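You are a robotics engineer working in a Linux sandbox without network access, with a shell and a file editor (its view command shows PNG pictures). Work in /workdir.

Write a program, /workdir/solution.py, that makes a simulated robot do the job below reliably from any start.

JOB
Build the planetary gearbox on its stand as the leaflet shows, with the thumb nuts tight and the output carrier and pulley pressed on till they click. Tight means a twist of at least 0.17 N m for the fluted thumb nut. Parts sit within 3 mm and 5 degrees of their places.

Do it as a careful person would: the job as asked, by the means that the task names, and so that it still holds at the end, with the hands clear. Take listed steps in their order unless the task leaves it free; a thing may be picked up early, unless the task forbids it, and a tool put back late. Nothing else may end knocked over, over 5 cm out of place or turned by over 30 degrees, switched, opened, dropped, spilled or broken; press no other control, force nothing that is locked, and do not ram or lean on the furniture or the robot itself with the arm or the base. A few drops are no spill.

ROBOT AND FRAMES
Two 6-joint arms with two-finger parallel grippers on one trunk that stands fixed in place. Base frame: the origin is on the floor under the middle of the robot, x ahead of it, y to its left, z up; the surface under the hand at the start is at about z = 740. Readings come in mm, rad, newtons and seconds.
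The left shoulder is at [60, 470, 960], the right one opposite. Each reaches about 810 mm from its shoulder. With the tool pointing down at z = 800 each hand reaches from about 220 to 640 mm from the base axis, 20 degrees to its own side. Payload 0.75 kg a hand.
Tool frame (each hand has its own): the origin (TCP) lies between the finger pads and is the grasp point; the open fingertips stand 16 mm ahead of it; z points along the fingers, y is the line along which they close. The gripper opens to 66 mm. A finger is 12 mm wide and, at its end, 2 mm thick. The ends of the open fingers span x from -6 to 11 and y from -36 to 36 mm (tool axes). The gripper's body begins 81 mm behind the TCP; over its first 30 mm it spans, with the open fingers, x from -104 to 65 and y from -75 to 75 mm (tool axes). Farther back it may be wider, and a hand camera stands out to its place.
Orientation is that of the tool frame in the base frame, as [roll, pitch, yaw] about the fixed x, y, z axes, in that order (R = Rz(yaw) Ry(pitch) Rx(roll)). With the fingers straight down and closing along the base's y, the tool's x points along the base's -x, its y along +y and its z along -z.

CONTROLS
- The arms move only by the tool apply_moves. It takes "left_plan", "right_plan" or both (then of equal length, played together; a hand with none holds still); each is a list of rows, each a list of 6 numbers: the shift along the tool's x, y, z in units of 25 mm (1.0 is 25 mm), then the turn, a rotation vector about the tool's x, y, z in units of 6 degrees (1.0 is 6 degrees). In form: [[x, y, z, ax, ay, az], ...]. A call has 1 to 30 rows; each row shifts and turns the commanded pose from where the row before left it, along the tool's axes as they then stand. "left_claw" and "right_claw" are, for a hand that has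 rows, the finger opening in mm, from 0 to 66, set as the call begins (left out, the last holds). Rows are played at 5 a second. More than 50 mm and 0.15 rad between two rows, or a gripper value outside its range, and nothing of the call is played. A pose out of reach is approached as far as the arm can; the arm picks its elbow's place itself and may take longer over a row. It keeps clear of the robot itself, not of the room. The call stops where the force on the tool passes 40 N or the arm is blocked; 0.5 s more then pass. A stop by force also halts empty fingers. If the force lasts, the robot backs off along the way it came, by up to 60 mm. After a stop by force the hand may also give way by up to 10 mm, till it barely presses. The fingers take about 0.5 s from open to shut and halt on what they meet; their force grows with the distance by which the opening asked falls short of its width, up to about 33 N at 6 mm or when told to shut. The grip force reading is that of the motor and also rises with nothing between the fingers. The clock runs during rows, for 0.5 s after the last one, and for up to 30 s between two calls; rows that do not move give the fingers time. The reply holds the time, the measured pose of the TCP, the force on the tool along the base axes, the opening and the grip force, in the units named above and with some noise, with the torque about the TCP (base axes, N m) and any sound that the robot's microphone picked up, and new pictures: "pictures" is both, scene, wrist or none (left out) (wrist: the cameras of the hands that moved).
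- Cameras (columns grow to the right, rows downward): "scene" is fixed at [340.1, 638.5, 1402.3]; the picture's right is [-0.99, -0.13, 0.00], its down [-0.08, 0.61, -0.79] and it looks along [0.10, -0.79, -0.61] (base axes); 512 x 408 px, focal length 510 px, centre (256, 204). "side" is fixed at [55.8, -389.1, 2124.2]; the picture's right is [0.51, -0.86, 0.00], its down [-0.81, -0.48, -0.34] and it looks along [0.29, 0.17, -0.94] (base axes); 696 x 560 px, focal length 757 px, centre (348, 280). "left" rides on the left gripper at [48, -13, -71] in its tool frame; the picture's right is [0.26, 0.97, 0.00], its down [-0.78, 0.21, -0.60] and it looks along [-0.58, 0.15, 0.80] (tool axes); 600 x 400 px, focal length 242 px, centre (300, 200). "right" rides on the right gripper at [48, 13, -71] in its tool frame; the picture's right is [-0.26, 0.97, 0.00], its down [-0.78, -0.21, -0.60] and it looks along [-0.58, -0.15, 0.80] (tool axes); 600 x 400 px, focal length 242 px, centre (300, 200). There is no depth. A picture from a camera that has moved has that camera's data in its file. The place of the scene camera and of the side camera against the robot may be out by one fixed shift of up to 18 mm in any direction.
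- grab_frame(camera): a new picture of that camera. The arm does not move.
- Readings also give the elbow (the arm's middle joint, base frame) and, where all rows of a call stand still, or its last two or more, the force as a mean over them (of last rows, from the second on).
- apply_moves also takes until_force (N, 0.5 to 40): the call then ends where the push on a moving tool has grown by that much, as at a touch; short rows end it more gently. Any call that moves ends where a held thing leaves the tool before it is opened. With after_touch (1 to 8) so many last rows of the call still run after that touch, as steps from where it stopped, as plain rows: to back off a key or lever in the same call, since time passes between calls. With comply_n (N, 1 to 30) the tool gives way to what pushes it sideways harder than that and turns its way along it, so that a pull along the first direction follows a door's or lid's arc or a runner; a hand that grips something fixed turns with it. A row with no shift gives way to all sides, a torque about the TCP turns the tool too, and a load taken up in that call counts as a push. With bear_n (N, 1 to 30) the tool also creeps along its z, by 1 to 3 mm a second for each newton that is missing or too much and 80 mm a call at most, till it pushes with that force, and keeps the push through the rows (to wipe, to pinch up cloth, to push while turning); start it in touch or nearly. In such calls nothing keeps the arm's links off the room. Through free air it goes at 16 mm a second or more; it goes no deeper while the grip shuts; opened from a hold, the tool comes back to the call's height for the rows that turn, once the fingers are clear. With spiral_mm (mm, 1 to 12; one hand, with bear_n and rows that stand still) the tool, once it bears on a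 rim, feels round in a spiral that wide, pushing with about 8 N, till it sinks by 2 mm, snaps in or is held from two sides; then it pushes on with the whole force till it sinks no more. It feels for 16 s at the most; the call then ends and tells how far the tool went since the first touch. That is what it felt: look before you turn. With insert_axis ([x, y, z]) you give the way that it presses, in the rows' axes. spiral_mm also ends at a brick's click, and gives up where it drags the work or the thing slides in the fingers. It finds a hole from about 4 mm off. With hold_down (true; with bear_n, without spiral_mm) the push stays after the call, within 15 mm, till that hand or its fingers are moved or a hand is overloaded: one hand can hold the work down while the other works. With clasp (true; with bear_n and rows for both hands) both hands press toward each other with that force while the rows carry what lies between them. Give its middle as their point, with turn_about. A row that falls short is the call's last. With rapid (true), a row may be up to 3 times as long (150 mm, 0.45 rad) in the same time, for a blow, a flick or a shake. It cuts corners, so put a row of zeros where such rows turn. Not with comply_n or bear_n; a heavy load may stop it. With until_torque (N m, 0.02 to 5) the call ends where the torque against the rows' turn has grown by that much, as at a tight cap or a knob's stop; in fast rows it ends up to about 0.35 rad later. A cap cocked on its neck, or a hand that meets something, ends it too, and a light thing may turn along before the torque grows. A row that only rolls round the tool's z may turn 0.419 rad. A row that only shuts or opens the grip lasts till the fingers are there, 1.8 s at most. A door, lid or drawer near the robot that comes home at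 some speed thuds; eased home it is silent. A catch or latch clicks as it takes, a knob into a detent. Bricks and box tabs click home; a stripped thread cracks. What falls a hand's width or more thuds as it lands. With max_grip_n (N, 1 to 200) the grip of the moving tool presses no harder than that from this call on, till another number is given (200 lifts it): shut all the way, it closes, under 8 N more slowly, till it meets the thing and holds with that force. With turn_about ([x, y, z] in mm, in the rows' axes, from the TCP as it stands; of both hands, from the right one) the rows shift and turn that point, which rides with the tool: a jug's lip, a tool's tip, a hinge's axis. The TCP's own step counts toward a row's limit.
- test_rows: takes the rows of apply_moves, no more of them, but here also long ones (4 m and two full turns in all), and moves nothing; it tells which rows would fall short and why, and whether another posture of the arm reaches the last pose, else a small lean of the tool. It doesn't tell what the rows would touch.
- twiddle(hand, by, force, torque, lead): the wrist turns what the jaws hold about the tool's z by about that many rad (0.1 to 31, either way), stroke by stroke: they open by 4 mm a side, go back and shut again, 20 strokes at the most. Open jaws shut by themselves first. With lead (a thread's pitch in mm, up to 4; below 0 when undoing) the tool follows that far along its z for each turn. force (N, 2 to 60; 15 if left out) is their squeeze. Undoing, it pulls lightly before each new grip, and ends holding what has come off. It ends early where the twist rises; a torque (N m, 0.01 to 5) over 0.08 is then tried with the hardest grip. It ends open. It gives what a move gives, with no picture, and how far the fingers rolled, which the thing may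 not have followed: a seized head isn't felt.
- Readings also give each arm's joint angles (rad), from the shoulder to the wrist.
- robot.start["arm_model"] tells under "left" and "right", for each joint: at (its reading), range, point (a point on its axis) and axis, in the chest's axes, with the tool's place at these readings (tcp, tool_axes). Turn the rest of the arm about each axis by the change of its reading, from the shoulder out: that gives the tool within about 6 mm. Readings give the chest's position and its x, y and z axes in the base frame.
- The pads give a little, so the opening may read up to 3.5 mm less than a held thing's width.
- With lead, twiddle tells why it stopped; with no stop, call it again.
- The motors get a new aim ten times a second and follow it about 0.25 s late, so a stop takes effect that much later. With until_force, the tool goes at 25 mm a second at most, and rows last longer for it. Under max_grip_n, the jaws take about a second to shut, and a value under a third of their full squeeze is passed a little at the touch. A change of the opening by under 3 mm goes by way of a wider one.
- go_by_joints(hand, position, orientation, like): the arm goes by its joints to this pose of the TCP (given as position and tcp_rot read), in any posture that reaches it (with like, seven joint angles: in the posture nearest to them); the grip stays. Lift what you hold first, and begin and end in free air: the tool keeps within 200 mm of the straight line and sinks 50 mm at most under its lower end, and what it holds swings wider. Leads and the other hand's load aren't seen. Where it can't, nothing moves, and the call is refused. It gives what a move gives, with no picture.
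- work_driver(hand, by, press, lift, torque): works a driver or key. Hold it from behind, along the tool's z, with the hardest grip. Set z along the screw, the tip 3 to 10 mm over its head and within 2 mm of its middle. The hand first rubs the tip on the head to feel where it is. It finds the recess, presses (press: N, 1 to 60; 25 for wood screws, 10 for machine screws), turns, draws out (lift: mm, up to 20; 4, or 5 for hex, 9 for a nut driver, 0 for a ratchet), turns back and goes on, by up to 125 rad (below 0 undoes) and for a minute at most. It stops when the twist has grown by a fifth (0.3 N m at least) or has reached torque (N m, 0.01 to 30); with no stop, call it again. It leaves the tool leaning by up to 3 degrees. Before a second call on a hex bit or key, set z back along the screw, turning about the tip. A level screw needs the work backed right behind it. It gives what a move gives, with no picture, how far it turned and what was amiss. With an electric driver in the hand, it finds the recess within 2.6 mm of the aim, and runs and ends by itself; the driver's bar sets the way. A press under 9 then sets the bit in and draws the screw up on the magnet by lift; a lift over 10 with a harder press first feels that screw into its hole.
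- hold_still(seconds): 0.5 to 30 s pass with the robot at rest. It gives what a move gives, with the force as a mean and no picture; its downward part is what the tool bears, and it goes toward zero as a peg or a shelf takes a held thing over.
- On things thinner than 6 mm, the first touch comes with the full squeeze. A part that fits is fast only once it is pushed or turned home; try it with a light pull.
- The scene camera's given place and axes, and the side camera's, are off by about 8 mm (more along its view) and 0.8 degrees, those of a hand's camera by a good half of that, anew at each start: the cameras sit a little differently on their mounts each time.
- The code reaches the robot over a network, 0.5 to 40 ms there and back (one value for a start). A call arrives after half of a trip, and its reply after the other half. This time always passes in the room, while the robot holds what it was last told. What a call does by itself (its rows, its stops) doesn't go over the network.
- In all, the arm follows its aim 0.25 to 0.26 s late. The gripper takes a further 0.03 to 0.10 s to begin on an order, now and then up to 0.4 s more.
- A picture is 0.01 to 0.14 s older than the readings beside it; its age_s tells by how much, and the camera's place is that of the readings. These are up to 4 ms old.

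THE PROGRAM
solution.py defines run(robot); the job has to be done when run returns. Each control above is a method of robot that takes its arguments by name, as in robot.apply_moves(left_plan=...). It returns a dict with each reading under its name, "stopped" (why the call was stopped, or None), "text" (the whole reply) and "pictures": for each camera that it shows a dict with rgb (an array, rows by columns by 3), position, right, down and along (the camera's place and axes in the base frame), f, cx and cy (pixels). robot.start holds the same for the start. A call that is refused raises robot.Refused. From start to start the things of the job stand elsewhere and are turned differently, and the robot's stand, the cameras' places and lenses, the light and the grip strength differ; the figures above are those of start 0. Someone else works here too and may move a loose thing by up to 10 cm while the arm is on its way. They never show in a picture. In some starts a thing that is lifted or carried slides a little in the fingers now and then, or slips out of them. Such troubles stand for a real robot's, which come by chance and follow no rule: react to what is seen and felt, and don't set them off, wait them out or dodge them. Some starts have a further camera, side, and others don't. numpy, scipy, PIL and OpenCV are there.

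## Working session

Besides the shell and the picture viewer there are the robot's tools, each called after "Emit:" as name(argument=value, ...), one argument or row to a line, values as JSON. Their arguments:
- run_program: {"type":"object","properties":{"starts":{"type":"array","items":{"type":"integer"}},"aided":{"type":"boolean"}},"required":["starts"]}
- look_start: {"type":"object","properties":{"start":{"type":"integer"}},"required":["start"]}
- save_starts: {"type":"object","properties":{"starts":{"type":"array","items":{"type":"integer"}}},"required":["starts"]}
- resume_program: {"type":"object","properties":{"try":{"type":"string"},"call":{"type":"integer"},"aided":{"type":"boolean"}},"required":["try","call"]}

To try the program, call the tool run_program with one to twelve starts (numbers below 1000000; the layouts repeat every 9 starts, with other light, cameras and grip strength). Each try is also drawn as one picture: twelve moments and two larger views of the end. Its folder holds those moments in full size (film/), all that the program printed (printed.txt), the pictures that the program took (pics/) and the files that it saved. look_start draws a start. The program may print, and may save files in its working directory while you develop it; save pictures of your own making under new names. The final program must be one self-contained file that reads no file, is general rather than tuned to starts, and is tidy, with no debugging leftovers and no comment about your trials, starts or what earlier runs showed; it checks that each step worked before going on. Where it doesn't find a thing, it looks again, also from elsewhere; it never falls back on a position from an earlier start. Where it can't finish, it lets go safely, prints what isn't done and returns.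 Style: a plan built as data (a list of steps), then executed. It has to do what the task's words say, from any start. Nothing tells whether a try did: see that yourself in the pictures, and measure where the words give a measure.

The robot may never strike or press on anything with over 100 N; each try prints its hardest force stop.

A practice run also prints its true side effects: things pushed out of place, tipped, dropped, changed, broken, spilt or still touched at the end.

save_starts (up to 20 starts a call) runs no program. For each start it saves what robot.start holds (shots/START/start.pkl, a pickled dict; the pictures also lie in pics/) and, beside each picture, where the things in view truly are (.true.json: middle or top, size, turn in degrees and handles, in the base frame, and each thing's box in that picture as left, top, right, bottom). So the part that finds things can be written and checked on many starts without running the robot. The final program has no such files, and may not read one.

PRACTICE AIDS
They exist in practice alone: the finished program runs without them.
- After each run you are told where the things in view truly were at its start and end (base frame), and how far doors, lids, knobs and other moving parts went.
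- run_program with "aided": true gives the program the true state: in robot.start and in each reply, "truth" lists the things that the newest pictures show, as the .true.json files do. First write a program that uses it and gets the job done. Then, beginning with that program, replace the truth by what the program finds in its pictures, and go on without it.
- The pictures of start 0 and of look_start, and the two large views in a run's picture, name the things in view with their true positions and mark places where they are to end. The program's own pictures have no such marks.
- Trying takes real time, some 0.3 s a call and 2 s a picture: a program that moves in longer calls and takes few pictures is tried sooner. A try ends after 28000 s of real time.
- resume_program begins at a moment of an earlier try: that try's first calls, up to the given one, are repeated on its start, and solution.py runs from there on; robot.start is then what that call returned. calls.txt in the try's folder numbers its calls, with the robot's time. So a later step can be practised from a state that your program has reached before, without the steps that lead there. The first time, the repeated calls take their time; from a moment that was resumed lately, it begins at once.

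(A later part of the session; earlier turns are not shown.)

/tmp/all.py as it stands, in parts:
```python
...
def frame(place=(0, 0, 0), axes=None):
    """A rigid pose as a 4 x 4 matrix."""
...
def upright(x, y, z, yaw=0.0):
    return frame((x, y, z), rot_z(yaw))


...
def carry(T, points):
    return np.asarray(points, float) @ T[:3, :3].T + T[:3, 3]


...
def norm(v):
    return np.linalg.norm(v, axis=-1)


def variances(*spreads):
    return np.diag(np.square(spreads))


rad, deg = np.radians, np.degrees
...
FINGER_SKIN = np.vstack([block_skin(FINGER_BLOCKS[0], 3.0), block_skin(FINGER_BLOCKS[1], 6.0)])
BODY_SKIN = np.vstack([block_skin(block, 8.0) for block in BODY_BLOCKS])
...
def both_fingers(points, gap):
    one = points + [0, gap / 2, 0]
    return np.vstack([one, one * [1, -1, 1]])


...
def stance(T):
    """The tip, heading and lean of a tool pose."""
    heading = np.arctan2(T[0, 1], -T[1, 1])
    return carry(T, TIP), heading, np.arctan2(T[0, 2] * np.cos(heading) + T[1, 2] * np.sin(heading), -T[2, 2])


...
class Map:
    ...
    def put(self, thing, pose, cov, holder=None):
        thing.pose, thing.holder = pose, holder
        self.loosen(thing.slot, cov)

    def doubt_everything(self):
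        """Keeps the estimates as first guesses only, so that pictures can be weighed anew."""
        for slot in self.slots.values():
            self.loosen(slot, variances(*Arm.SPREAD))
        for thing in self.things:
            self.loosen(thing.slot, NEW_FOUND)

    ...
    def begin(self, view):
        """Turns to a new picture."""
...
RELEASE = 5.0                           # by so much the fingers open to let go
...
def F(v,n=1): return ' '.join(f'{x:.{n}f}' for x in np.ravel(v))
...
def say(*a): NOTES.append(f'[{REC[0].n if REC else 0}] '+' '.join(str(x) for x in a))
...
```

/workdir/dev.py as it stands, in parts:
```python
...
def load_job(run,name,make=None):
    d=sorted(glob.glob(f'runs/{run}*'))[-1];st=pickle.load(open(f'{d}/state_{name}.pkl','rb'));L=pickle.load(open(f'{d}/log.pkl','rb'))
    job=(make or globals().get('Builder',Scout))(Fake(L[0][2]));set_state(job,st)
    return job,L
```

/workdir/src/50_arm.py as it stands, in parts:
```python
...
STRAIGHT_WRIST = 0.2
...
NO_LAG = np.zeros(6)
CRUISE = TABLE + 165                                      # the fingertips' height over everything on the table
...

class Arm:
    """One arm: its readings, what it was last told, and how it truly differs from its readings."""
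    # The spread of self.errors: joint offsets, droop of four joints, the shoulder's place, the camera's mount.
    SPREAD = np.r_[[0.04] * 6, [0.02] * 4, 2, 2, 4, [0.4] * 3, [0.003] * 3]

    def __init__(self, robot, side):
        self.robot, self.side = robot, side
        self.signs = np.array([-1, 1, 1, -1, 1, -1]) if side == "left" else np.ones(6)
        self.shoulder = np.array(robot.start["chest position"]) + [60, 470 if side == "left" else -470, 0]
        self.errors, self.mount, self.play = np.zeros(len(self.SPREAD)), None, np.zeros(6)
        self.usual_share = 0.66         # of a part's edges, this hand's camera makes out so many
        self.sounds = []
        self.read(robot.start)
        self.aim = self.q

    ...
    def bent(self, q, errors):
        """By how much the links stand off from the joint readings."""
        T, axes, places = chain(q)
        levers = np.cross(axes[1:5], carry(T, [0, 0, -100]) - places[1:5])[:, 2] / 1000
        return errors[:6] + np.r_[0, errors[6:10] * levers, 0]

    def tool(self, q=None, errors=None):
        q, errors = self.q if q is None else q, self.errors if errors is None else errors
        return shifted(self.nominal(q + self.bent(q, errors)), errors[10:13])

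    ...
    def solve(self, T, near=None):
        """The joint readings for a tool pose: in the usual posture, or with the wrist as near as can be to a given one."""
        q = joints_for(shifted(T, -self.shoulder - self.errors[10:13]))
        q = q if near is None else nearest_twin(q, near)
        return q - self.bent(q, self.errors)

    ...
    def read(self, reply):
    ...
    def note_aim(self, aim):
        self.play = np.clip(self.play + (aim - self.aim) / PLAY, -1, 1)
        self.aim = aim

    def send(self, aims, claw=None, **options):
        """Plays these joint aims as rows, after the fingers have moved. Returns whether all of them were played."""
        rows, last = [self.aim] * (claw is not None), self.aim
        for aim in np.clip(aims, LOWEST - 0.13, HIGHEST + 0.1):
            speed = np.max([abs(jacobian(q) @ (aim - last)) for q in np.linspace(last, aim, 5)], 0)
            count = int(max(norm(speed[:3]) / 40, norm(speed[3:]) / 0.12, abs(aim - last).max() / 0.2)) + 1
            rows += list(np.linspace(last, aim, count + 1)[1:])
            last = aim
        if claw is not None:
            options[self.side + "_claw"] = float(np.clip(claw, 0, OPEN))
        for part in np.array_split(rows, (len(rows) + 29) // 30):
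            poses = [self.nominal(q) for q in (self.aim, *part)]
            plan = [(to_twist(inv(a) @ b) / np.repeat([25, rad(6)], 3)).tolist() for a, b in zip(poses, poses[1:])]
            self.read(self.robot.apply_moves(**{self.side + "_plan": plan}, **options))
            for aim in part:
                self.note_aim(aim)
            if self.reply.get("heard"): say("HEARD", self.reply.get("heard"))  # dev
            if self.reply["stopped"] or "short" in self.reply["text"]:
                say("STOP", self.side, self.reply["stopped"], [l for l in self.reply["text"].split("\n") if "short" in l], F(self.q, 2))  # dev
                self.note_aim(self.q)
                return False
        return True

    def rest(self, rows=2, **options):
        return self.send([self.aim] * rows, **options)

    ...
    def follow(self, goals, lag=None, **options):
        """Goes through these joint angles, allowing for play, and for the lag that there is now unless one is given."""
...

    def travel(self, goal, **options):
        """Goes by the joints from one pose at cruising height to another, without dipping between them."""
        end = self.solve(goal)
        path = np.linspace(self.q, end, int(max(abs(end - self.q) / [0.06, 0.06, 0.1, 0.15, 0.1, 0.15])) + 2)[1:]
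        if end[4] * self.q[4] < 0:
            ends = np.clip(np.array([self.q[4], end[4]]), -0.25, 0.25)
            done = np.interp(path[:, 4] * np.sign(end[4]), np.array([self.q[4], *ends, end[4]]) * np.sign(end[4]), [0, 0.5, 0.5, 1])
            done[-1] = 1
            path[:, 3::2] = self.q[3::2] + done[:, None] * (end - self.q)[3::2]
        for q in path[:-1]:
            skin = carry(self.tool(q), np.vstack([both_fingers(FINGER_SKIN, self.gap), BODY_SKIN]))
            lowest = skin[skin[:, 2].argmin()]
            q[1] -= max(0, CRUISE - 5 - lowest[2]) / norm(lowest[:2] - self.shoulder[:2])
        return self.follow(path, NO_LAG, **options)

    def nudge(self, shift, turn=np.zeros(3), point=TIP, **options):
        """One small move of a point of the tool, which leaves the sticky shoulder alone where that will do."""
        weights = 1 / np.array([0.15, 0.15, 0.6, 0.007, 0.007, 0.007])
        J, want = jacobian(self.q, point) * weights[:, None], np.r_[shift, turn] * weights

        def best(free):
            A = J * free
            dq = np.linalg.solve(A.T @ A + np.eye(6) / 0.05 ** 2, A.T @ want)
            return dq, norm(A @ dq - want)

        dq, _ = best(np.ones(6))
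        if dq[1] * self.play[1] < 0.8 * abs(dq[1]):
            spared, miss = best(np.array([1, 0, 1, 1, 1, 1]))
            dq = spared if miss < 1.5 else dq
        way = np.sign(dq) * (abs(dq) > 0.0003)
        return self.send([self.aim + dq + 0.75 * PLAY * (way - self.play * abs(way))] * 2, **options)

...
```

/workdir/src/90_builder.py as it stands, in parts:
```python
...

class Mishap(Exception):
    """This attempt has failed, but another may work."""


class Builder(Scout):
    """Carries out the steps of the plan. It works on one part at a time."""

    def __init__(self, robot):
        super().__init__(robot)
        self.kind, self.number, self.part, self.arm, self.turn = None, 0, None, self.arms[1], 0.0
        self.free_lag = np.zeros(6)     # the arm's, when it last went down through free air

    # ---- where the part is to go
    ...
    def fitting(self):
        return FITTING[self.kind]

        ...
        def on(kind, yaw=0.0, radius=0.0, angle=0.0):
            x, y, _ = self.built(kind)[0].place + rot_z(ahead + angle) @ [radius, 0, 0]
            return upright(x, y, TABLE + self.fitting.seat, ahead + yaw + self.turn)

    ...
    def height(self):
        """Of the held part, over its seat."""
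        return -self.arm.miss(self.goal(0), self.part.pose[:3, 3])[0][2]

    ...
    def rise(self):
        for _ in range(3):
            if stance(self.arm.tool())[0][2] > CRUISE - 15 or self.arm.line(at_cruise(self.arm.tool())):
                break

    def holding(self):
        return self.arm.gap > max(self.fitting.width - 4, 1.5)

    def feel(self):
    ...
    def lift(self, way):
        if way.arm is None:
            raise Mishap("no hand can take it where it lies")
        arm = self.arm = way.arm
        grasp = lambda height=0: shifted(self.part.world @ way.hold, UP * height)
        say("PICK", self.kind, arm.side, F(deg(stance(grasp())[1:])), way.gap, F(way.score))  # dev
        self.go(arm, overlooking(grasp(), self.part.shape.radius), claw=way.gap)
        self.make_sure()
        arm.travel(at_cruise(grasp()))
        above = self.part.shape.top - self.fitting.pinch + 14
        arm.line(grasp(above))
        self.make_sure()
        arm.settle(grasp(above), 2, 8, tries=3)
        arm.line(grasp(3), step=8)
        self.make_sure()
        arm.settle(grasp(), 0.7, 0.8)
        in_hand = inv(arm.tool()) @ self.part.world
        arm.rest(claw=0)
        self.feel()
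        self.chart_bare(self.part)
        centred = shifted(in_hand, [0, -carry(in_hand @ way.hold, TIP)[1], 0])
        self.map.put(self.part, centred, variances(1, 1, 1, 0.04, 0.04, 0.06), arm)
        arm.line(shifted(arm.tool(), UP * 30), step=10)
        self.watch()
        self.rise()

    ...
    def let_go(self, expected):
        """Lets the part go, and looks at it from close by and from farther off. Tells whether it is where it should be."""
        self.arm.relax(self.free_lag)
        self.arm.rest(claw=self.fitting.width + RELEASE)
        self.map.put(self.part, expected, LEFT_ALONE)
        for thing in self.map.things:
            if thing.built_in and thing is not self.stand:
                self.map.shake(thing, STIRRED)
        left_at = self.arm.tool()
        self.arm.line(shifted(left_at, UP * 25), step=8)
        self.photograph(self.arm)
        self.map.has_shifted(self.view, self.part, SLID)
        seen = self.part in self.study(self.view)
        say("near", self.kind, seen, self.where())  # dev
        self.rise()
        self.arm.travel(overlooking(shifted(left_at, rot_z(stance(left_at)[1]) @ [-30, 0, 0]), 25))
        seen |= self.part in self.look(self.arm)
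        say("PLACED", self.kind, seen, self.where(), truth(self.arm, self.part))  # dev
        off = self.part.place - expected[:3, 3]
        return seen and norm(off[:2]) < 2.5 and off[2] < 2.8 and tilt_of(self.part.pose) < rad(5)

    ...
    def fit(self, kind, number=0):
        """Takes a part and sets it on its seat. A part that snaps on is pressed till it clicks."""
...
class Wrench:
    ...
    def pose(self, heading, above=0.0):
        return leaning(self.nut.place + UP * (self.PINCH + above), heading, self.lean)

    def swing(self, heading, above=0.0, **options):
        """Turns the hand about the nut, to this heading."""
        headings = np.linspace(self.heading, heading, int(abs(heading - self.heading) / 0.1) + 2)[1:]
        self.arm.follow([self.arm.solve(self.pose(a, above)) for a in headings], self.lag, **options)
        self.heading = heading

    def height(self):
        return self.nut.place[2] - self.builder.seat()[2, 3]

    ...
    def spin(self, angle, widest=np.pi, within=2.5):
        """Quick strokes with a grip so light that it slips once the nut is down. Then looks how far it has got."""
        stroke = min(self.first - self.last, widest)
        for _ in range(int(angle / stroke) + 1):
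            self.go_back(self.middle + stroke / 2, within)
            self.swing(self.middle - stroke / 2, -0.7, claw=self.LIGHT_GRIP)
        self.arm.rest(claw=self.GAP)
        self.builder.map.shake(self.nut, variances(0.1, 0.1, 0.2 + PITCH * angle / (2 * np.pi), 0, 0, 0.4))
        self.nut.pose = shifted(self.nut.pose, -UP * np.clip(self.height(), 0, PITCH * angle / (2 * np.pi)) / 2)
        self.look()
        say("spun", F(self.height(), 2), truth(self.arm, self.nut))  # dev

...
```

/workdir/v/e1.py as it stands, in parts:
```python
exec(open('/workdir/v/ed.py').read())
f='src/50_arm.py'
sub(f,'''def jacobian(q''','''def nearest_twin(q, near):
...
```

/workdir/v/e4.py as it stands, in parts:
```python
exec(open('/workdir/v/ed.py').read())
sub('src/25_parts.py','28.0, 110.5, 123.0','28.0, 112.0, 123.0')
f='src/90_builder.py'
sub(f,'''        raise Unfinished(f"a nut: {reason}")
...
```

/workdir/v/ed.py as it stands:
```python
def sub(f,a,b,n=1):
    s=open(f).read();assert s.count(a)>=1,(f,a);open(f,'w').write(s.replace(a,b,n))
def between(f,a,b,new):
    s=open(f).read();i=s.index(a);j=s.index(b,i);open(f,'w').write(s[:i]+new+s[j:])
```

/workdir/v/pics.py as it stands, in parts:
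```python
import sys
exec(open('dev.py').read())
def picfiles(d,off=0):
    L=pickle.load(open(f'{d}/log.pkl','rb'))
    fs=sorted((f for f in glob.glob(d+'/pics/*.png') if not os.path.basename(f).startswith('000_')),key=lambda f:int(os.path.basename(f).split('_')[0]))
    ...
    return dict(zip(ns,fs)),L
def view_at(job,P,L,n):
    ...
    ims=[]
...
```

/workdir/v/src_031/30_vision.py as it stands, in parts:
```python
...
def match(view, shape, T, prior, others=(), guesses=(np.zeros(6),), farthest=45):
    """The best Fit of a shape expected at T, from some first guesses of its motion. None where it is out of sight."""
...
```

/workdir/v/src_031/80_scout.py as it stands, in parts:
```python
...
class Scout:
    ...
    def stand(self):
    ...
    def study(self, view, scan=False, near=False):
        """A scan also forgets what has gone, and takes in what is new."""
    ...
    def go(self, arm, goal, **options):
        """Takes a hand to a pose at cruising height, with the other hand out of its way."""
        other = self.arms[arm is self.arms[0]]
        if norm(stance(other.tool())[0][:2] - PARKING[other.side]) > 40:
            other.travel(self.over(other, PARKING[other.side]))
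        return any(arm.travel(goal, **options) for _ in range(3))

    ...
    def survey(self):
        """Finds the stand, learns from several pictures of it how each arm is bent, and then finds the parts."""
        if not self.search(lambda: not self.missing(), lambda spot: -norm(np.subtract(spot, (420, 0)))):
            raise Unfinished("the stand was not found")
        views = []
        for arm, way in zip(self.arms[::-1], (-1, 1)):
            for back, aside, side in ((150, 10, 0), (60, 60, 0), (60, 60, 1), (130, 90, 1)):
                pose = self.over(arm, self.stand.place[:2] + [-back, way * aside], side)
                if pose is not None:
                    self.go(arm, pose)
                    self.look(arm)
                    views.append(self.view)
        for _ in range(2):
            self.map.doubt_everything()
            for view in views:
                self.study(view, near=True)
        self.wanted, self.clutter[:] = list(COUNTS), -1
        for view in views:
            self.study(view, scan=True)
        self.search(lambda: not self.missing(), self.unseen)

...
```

```bash
cd /workdir && for d in runs/03[14]*; do echo $d $(grep -m1 TURN $d/notes.txt) $(grep -E "held" $d/notes.txt | sed -n '3,4p' | cut -d'|' -f1); done; ./py v/tr.py 034_start20 motor 72 80;  ./py v/tr.py 034_start23 motor 50 58; ./py v/tr.py 034_start24 motor 56 61; ./py v/tr.py 034_start24 ring 81 85; ./py v/tr.py 034_start25 ring 104 110;./py v/tr.py 034_start25 sun 235 241; ./py v/pics.py 034_start20:77,82,85 034_start23:55,60,63
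```

```text
runs/031_start2 [44] TURN 9.4 59.3 50.2 [54] held off -2.2 -3.0 120.6 [54] MISHAP it can't be brought to its place as it is held
runs/031_start4 [45] TURN 10.9 0.4 49.3 [49] held off 0.1 1.8 80.3 [51] held off -1.6 -1.2 13.7
runs/031_start5 [53] TURN 11.8 0.9 50.3 [57] held off -2.6 5.2 79.5 [59] held off -1.8 -1.2 12.5
runs/031_start6 [56] TURN 9.6 59.2 42.4 [60] held off 1.5 0.9 80.5 [62] held off -1.0 0.4 17.8
runs/031_start7 [54] TURN 11.9 0.4 50.5 [58] held off -1.7 2.9 80.5 [60] held off 2.8 -0.7 15.1
runs/031_start9 [52] TURN 9.4 0.1 34.6 [57] held off 0.1 0.2 81.3 [59] held off 1.6 0.0 16.7
runs/034_start18 [37] TURN 10.4 0.8 29.7 [41] held off -1.3 2.1 80.7 [43] held off 0.2 0.0 16.6
runs/034_start19 [56] TURN 10.4 5.8 49.4 [60] held off 1.3 0.6 79.6 [62] held off -1.3 -1.2 13.5
runs/034_start20 [73] TURN 9.5 59.3 46.1 [75] held off 2.0 -2.3 105.0 [77] held off -0.1 0.6 84.2
runs/034_start21 [60] TURN 11.1 60.2 46.3 [64] held off -2.7 2.9 79.3 [66] held off 0.3 2.0 18.1
runs/034_start22 [39] TURN 9.4 5.1 49.6 [43] held off -0.6 -2.0 78.7 [45] held off -1.1 1.0 14.5
runs/034_start23 [51] TURN 10.6 60.1 46.0 [55] held off -4.0 4.4 73.5 [57] STOP right stopped in row 2 (right hand): the held thing left the tool; the commanded pose is now the measured one [] 0.59 0.91 1.14 0.76 0.47 2.11
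runs/034_start24 [59] TURN 9.6 59.2 45.3 [102] held off 99.8 182.1 -19.8 [135] held off 95.6 183.3 -18.2
runs/034_start25 [57] TURN 10.6 60.0 46.4 [61] held off 0.0 2.7 79.1 [63] held off 0.4 0.5 16.4
runs/034_start26 [60] TURN 7.6 5.1 49.9 [64] held off -0.2 1.5 81.7 [66] held off -1.4 -0.6 15.8
72 r 2 None pic 465.5 85.9 802.8 75.4 44.8 gap 4.4 F 3.7 4.5 -5.5 [([463.0, 88.0, 790.0], -75.0, 1)] 
73 r 4 None  466.1 86.1 900.9 75.0 44.3 gap 4.4 F 0.9 0.4 -4.7 [([464.0, 88.0, 888.0], -75.0, 1)] 
74 r 5 None  590.9 -45.4 894.4 59.8 44.7 gap 4.4 F 5.6 3.5 -4.8 [([590.0, -44.0, 881.0], -90.0, 1)] 
75 r 2 None pic 588.8 -43.5 894.6 59.9 44.7 gap 4.4 F 5.0 2.9 -4.1 [([588.0, -42.0, 881.0], -90.0, 1)] 
76 r 2 None  586.3 -41.5 874.3 60.0 45.9 gap 4.4 F 0.6 -0.4 -1.7 [([585.0, -40.0, 861.0], -90.0, 1)] 
77 r 2 None pic 586.1 -41.3 873.9 59.9 45.9 gap 4.4 F 0.8 0.3 -1.6 [([585.0, -39.0, 860.0], -90.0, 1)] 
78 r 9 None  585.8 -40.9 827.6 60.1 46.1 gap 0.0 F 1.5 0.5 -1.5 [([561.0, -44.0, 781.0], -82.0, 62)] 
79 r 2 None  586.7 -38.3 834.8 60.1 46.9 gap 0.0 F 0.4 -0.2 -1.4 [([561.0, -44.0, 781.0], -82.0, 62)] 
80 r 3 9.8  587.8 -37.0 837.8 60.1 47.6 gap 10.0 F 1.8 1.2 -1.8 [([561.0, -44.0, 781.0], -82.0, 62)] 
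50 r 2 None pic 439.6 23.0 804.6 78.6 44.6 gap 4.6 F 1.9 1.8 -5.1 [([442.0, 20.0, 794.0], -73.0, 0)] 
51 r 4 None  441.4 19.2 897.3 77.7 43.5 gap 4.6 F 0.5 0.0 -4.7 [([443.0, 19.0, 889.0], -73.0, 0)] 
52 r 5 None  584.9 -45.1 897.0 60.6 42.9 gap 4.6 F -4.4 -2.3 -3.3 [([585.0, -46.0, 890.0], -90.0, 0)] 
53 r 2 None pic 585.3 -44.2 896.6 60.6 42.8 gap 4.6 F -4.6 -2.8 -2.8 [([586.0, -45.0, 889.0], -90.0, 0)] 
54 r 2 None  581.3 -33.6 863.2 61.2 44.1 gap 4.6 F -0.2 0.5 -2.3 [([582.0, -35.0, 852.0], -89.0, 0)] 
55 r 2 None pic 581.1 -33.4 861.7 61.2 44.1 gap 4.6 F -0.2 -0.2 -1.4 [([582.0, -35.0, 848.0], -89.0, 0)] 
56 r 8 None  585.8 -35.3 808.5 60.0 45.7 gap 0.0 F 1.3 -0.9 1.1 [([585.0, -40.0, 777.0], -90.0, 0)] 
57 r 2 None  586.7 -37.6 807.5 59.8 45.3 gap 0.0 F -1.9 -1.0 -0.9 [([585.0, -40.0, 777.0], -90.0, 0)] 
58 r 3 9.8  586.3 -36.0 808.7 60.2 45.8 gap 9.9 F 1.1 0.5 0.1 [([585.0, -40.0, 777.0], -90.0, 0)] 
56 r 3 0.0  462.8 32.9 786.7 35.0 46.7 gap 4.6 F -1.7 -2.5 1.6 [([463.0, 24.0, 771.0], -116.0, 0)] 
57 r 4 None  462.0 30.5 809.4 34.5 46.1 gap 4.6 F 2.7 3.8 -5.5 [([461.0, 22.0, 793.0], -116.0, 1)] 
58 r 2 None pic 462.0 30.3 809.5 34.4 46.1 gap 4.6 F 2.2 3.5 -5.7 [([461.0, 21.0, 793.0], -116.0, 1)] 
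59 r 4 None  463.2 29.3 905.0 34.3 46.1 gap 4.6 F 0.8 0.4 -5.0 [([460.0, 21.0, 887.0], -116.0, 1)] 
60 r 19 None  531.2 43.4 971.9 36.2 66.8 gap 0.0 F 1.9 1.2 -0.8 [([466.0, 22.0, 771.0], -115.0, 0)] thud
61 r 14 None  581.9 -36.6 908.4 60.3 44.9 gap 0.0 F -4.5 -2.4 -0.3 [([466.0, 22.0, 771.0], -115.0, 0)] 
81 l 2 None  700.0 192.8 747.3 -8.3 38.5 gap 25.8 F -3.6 3.1 1.3 [([689.0, 139.0, 751.0], -103.0, 0)] 
82 l 2 None  700.2 190.9 749.2 -8.2 38.5 gap 25.8 F -3.6 3.3 0.9 [([689.0, 139.0, 751.0], -103.0, 0)] 
83 l 3 0.0  700.2 190.6 749.3 -8.0 38.5 gap 8.7 F -3.7 2.2 0.6 [([690.0, 139.0, 751.0], -101.0, 0)] 
84 l 4 None  699.6 190.5 777.3 -7.9 38.7 gap 0.0 F 3.7 -1.5 -3.0 [([690.0, 140.0, 751.0], -96.0, 0)] 
85 l 3 21.4  699.1 190.6 778.2 -8.2 38.5 gap 20.9 F 5.0 -2.4 -2.2 [([690.0, 140.0, 751.0], -96.0, 0)] 
104 l 2 None  675.7 205.6 757.8 -43.2 42.9 gap 25.9 F -1.6 0.4 1.6 [([645.0, 176.0, 751.0], -84.0, 0)] 
105 l 3 0.0  675.6 205.2 757.9 -43.4 42.9 gap 8.6 F -1.2 0.2 1.6 [([647.0, 176.0, 751.0], -82.0, 0)] 
106 l 4 None  674.2 205.1 784.8 -43.7 42.8 gap 8.6 F 4.4 -1.6 -2.5 [([645.0, 176.0, 777.0], -82.0, 0)] 
107 l 2 None pic 674.1 205.2 784.9 -43.6 42.8 gap 8.6 F 4.4 -1.4 -2.7 [([645.0, 176.0, 777.0], -82.0, 0)] 
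108 l 5 None  672.4 205.4 907.6 -43.6 43.0 gap 0.0 F -0.7 -0.8 -1.2 [([684.0, 216.0, 751.0], -87.0, 0)] 
109 l 25 None  673.2 204.1 911.9 -43.8 43.5 gap 0.0 F -0.9 0.3 -0.3 [([684.0, 216.0, 751.0], -87.0, 0)] 
110 l 25 None  626.3 218.8 909.6 22.6 41.8 gap 0.0 F -2.9 1.8 -0.2 [([684.0, 216.0, 751.0], -87.0, 0)] 
235 r 2 None  443.1 -136.2 751.8 -1.4 45.1 gap 32.0 F -1.3 -3.0 1.6 [([441.0, -136.0, 749.0], -93.0, 0)] 
236 r 3 0.0  443.0 -135.7 751.8 -1.5 45.2 gap 13.4 F -0.9 -1.4 0.7 [([441.0, -136.0, 750.0], -93.0, 0)] 
237 r 4 None  443.5 -134.3 784.2 -1.5 45.5 gap 13.4 F 1.7 2.5 -2.3 [([441.0, -135.0, 782.0], -93.0, 1)] 
238 r 2 None pic 443.3 -134.6 784.4 -1.6 45.5 gap 13.4 F 1.6 2.1 -2.5 [([441.0, -135.0, 782.0], -93.0, 1)] 
239 r 5 None  441.3 -135.5 900.1 -1.4 45.9 gap 0.0 F 0.3 -0.9 -2.6 [([446.0, -141.0, 758.0], -105.0, 46)] thud
240 r 10 None  451.2 -125.6 901.5 -1.3 45.9 gap 0.0 F 1.1 3.4 -1.0 [([475.0, -158.0, 749.0], -143.0, 180)] 
241 r 9 None  588.7 -37.4 917.0 4.9 47.1 gap 0.0 F -3.0 -3.4 0.1 [([475.0, -158.0, 749.0], -143.0, 180)] 
```

View /workdir/v/a.png

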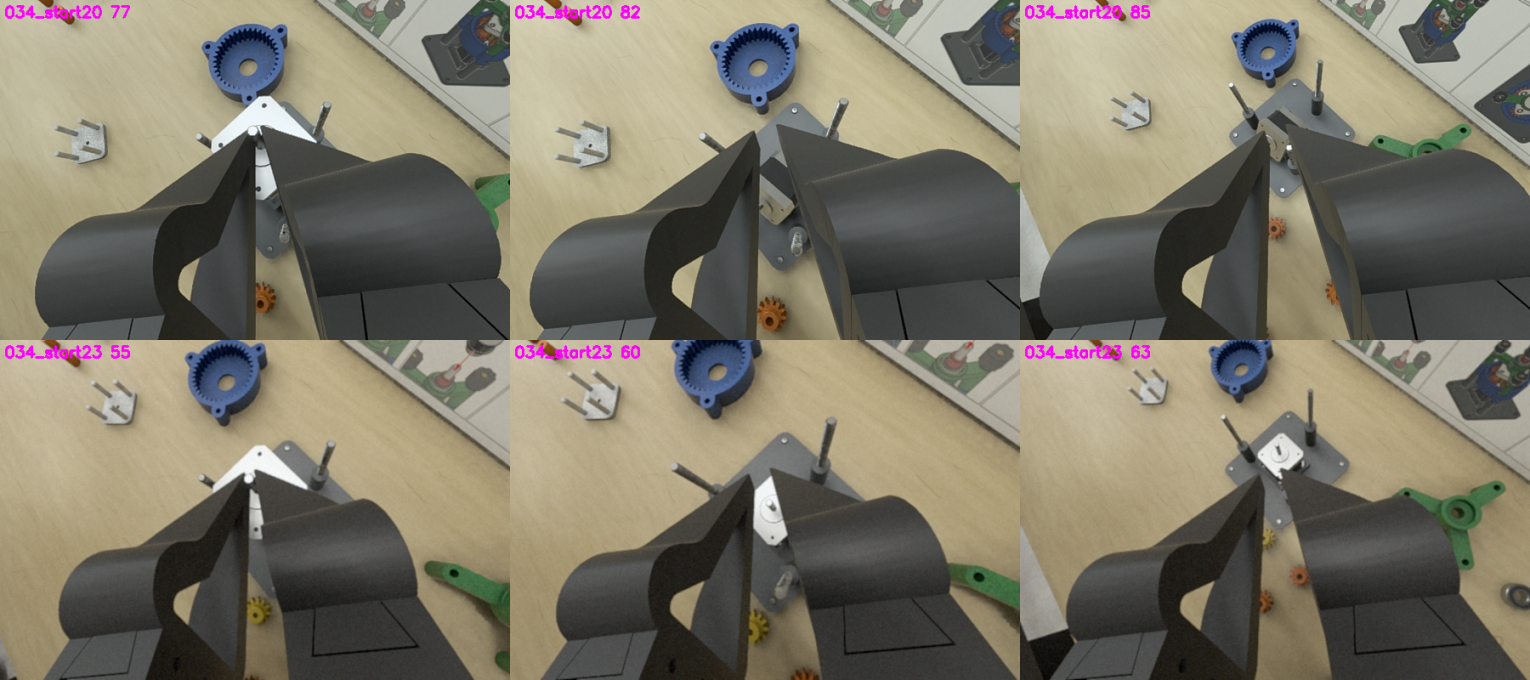

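```bash
cd /workdir && cat > v/e5.py <<'EOF'
exec(open('/workdir/v/ed.py').read())
f='src/50_arm.py'
sub(f,'''class Arm:
''','''class Mishap(Exception):
    """This attempt has failed, but another may work."""


class Arm:
''')
sub(f,'''        self.sounds = []
''','''        self.sounds = []
        self.load, self.least_gap = np.zeros((0, 3)), 0.0       # points of what it carries, and the gap that shows it there
''')
between(f,'''            if self.reply["stopped"] or "short"''','    def rest(','''            stopped = self.reply["stopped"] or "short" in self.reply["text"]
            if stopped:
                say("STOP", self.side, self.reply["stopped"], [l[-70:] for l in self.reply["text"].split("\\n") if "short" in l], F(self.q, 2))  # dev
                self.note_aim(self.q)
            if self.gap < self.least_gap:
                self.unload()
                raise Mishap("it has slipped out of the fingers")
            if stopped:
                return False
        return True

    def unload(self):
        self.load, self.least_gap = np.zeros((0, 3)), 0.0

''')
between(f,'    def travel(','    def nudge(','''    def too_low(self, T):
        """By how much the gripper at T, or its load, is too low to pass over everything on the table."""
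        skin = carry(T, np.vstack([both_fingers(FINGER_SKIN, self.gap), BODY_SKIN]))
        return max(0, CRUISE - 5 - skin[:, 2].min(), CRUISE - 48 - carry(T, self.load)[:, 2].min(initial=np.inf))

    def travel(self, goal, **options):
        """Goes by the joints from one pose at cruising height to another, without dipping between them.
        The forearm only rolls while the wrist is bent. Where the wrist is straight the arm may falter, and goes on."""
        for _ in range(6):
            end = self.solve(goal)
            path = np.linspace(self.q, end, int(max(abs(end - self.q) / [0.06, 0.06, 0.1, 0.15, 0.08, 0.15])) + 2)[1:]
            rolls = np.cumsum(np.r_[abs(path[:-1, 4]) > STRAIGHT_WRIST, 1])
            path[:, 3::2] = self.q[3::2] + (rolls / rolls[-1])[:, None] * (end - self.q)[3::2]
            for q in path[:-1]:
                T = self.tool(q)
                q[1] -= self.too_low(T) / norm(T[:2, 3] - self.shoulder[:2])
            if self.follow(path, NO_LAG, **options):
                return

''')
f='src/80_scout.py'
sub(f,'return any(arm.travel(goal, **options) for _ in range(3))','arm.travel(goal, **options)')
sub(f,'''        for _ in range(2):
            self.map.doubt_everything()
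            for view in views:
                self.study(view, near=True)
''','''        for _ in range(3):
            self.map.doubt_everything()
            for view in views:
                self.study(view, near=True)
            self.stand.pose = max((self.stand.pose @ upright(0, 0, 0, rad(turn)) for turn in (0, 90, 180, 270)),
                                  key=lambda T: agreement(views, self.stand.shape, T))
''')
f='src/30_vision.py'
s=open(f).read()+'''

def agreement(views, shape, T):
    """The mean share of its edges that some pictures show of a shape at T."""
    fits = [match(view, shape, T, variances(1, 1, 1, 0.005, 0.005, 0.01), farthest=3) for view in views]
    return np.mean([fit.share if fit else 0 for fit in fits])
''';open(f,'w').write(s)
f='src/90_builder.py'
between(f,'class Mishap','class Builder','')
sub(f,'''            self.swing(self.middle - stroke / 2, -0.7, claw=self.LIGHT_GRIP)''','''            self.swing(self.middle - stroke / 2, -np.clip(self.height(), 1, 4), claw=self.LIGHT_GRIP)''')
sub(f,'''        self.map.put(self.part, centred, variances(1, 1, 1, 0.04, 0.04, 0.06), arm)
''','''        self.map.put(self.part, centred, variances(1, 1, 1, 0.04, 0.04, 0.06), arm)
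        arm.load, arm.least_gap = carry(centred, self.part.shape.cloud[::7]), max(self.fitting.width - 4, 1.5)
''')
sub(f,'''        self.arm.rest(claw=self.fitting.width + RELEASE)
''','''        self.arm.unload()
        self.arm.rest(claw=self.fitting.width + RELEASE)
''')
EOF
python3 v/e5.py; cat > v/t2.py <<'EOF'
from dev import *
exec(open('v/pics.py').read().split("if __name__")[0].split('\n',2)[2])
for run in ('034_start21','034_start19','034_start18'):
    job,L=load_job(run,'survey');P,L=picfiles(glob.glob(f'runs/{run}')[0]);V=[]
    for n in sorted(P)[1:10]:
        v=view_at(job,P,L,n);job.map.begin(v);V.append(v)
    print(run,[round(agreement(V,job.stand.shape,job.stand.pose@upright(0,0,0,rad(t))),2) for t in (0,90,180,270)])
# stroke heights
for d in sorted(glob.glob('runs/034*')):
    L=pickle.load(open(d+'/log.pkl','rb'));out={}
    for n in range(1,len(L)):
        k,kw,o=L[n]
        for h in('left','right'):
            if kw.get(h+'_claw')==20.0:
                z=[stance(frame(x[h+'_position'],Rotation.from_euler('xyz',x[h+'_tcp_rot']).as_matrix()))[0] for x in (L[n-1][2],o)]
                out.setdefault((h,int(round(z[0][1]/40))),[]).append(z[1]-z[0])
    print(d,{k:(len(v),F(np.percentile(np.array(v)[:,2],[5,50,95,100])),F(np.percentile(norm(np.array(v)[:,:2]),[50,95]))) for k,v in out.items() if len(v)>8})
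EOF
./py v/t2.py
```

```text
034_start21 [np.float64(0.57), np.float64(0.39), np.float64(0.75), np.float64(0.41)]
034_start19 [np.float64(0.73), np.float64(0.39), np.float64(0.56), np.float64(0.37)]
034_start18 [np.float64(0.65), np.float64(0.3), np.float64(0.48), np.float64(0.3)]
runs/034_start18 {('right', -2): (53, '-5.4 -4.8 -2.8 -2.6', '2.1 2.8'), ('right', -1): (38, '-7.0 -6.7 -2.4 -1.6', '3.1 4.4'), ('right', -3): (32, '-8.2 -7.8 -2.6 -2.4', '5.0 5.8')}
runs/034_start19 {('right', -1): (117, '1.8 2.3 2.8 3.6', '1.5 2.2'), ('left', 0): (58, '1.0 2.9 3.3 5.2', '2.6 3.7')}
runs/034_start20 {}
runs/034_start21 {}
runs/034_start22 {('right', -1): (117, '-0.8 -0.2 0.3 0.5', '0.6 1.6'), ('left', 0): (50, '-5.0 -4.2 -2.2 -1.8', '1.4 2.0'), ('right', -2): (39, '-1.4 -0.9 -0.4 -0.2', '1.6 2.0')}
runs/034_start23 {('right', -1): (161, '-1.9 -1.3 -0.7 -0.5', '0.9 1.8'), ('left', 0): (47, '-0.0 0.9 1.6 1.8', '3.2 3.9'), ('right', -2): (38, '-7.1 -5.8 -1.3 -1.1', '1.9 2.8')}
runs/034_start24 {}
runs/034_start25 {('right', -1): (181, '-2.9 -0.9 -0.2 0.9', '0.7 4.7'), ('left', 0): (49, '0.4 0.9 1.5 1.5', '2.5 3.0')}
runs/034_start26 {('right', -1): (109, '0.9 1.8 2.4 3.0', '0.9 1.6'), ('left', 0): (47, '0.5 1.3 1.7 1.9', '1.1 1.7'), ('right', -2): (37, '1.8 5.0 5.6 5.8', '1.1 2.7')}
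```

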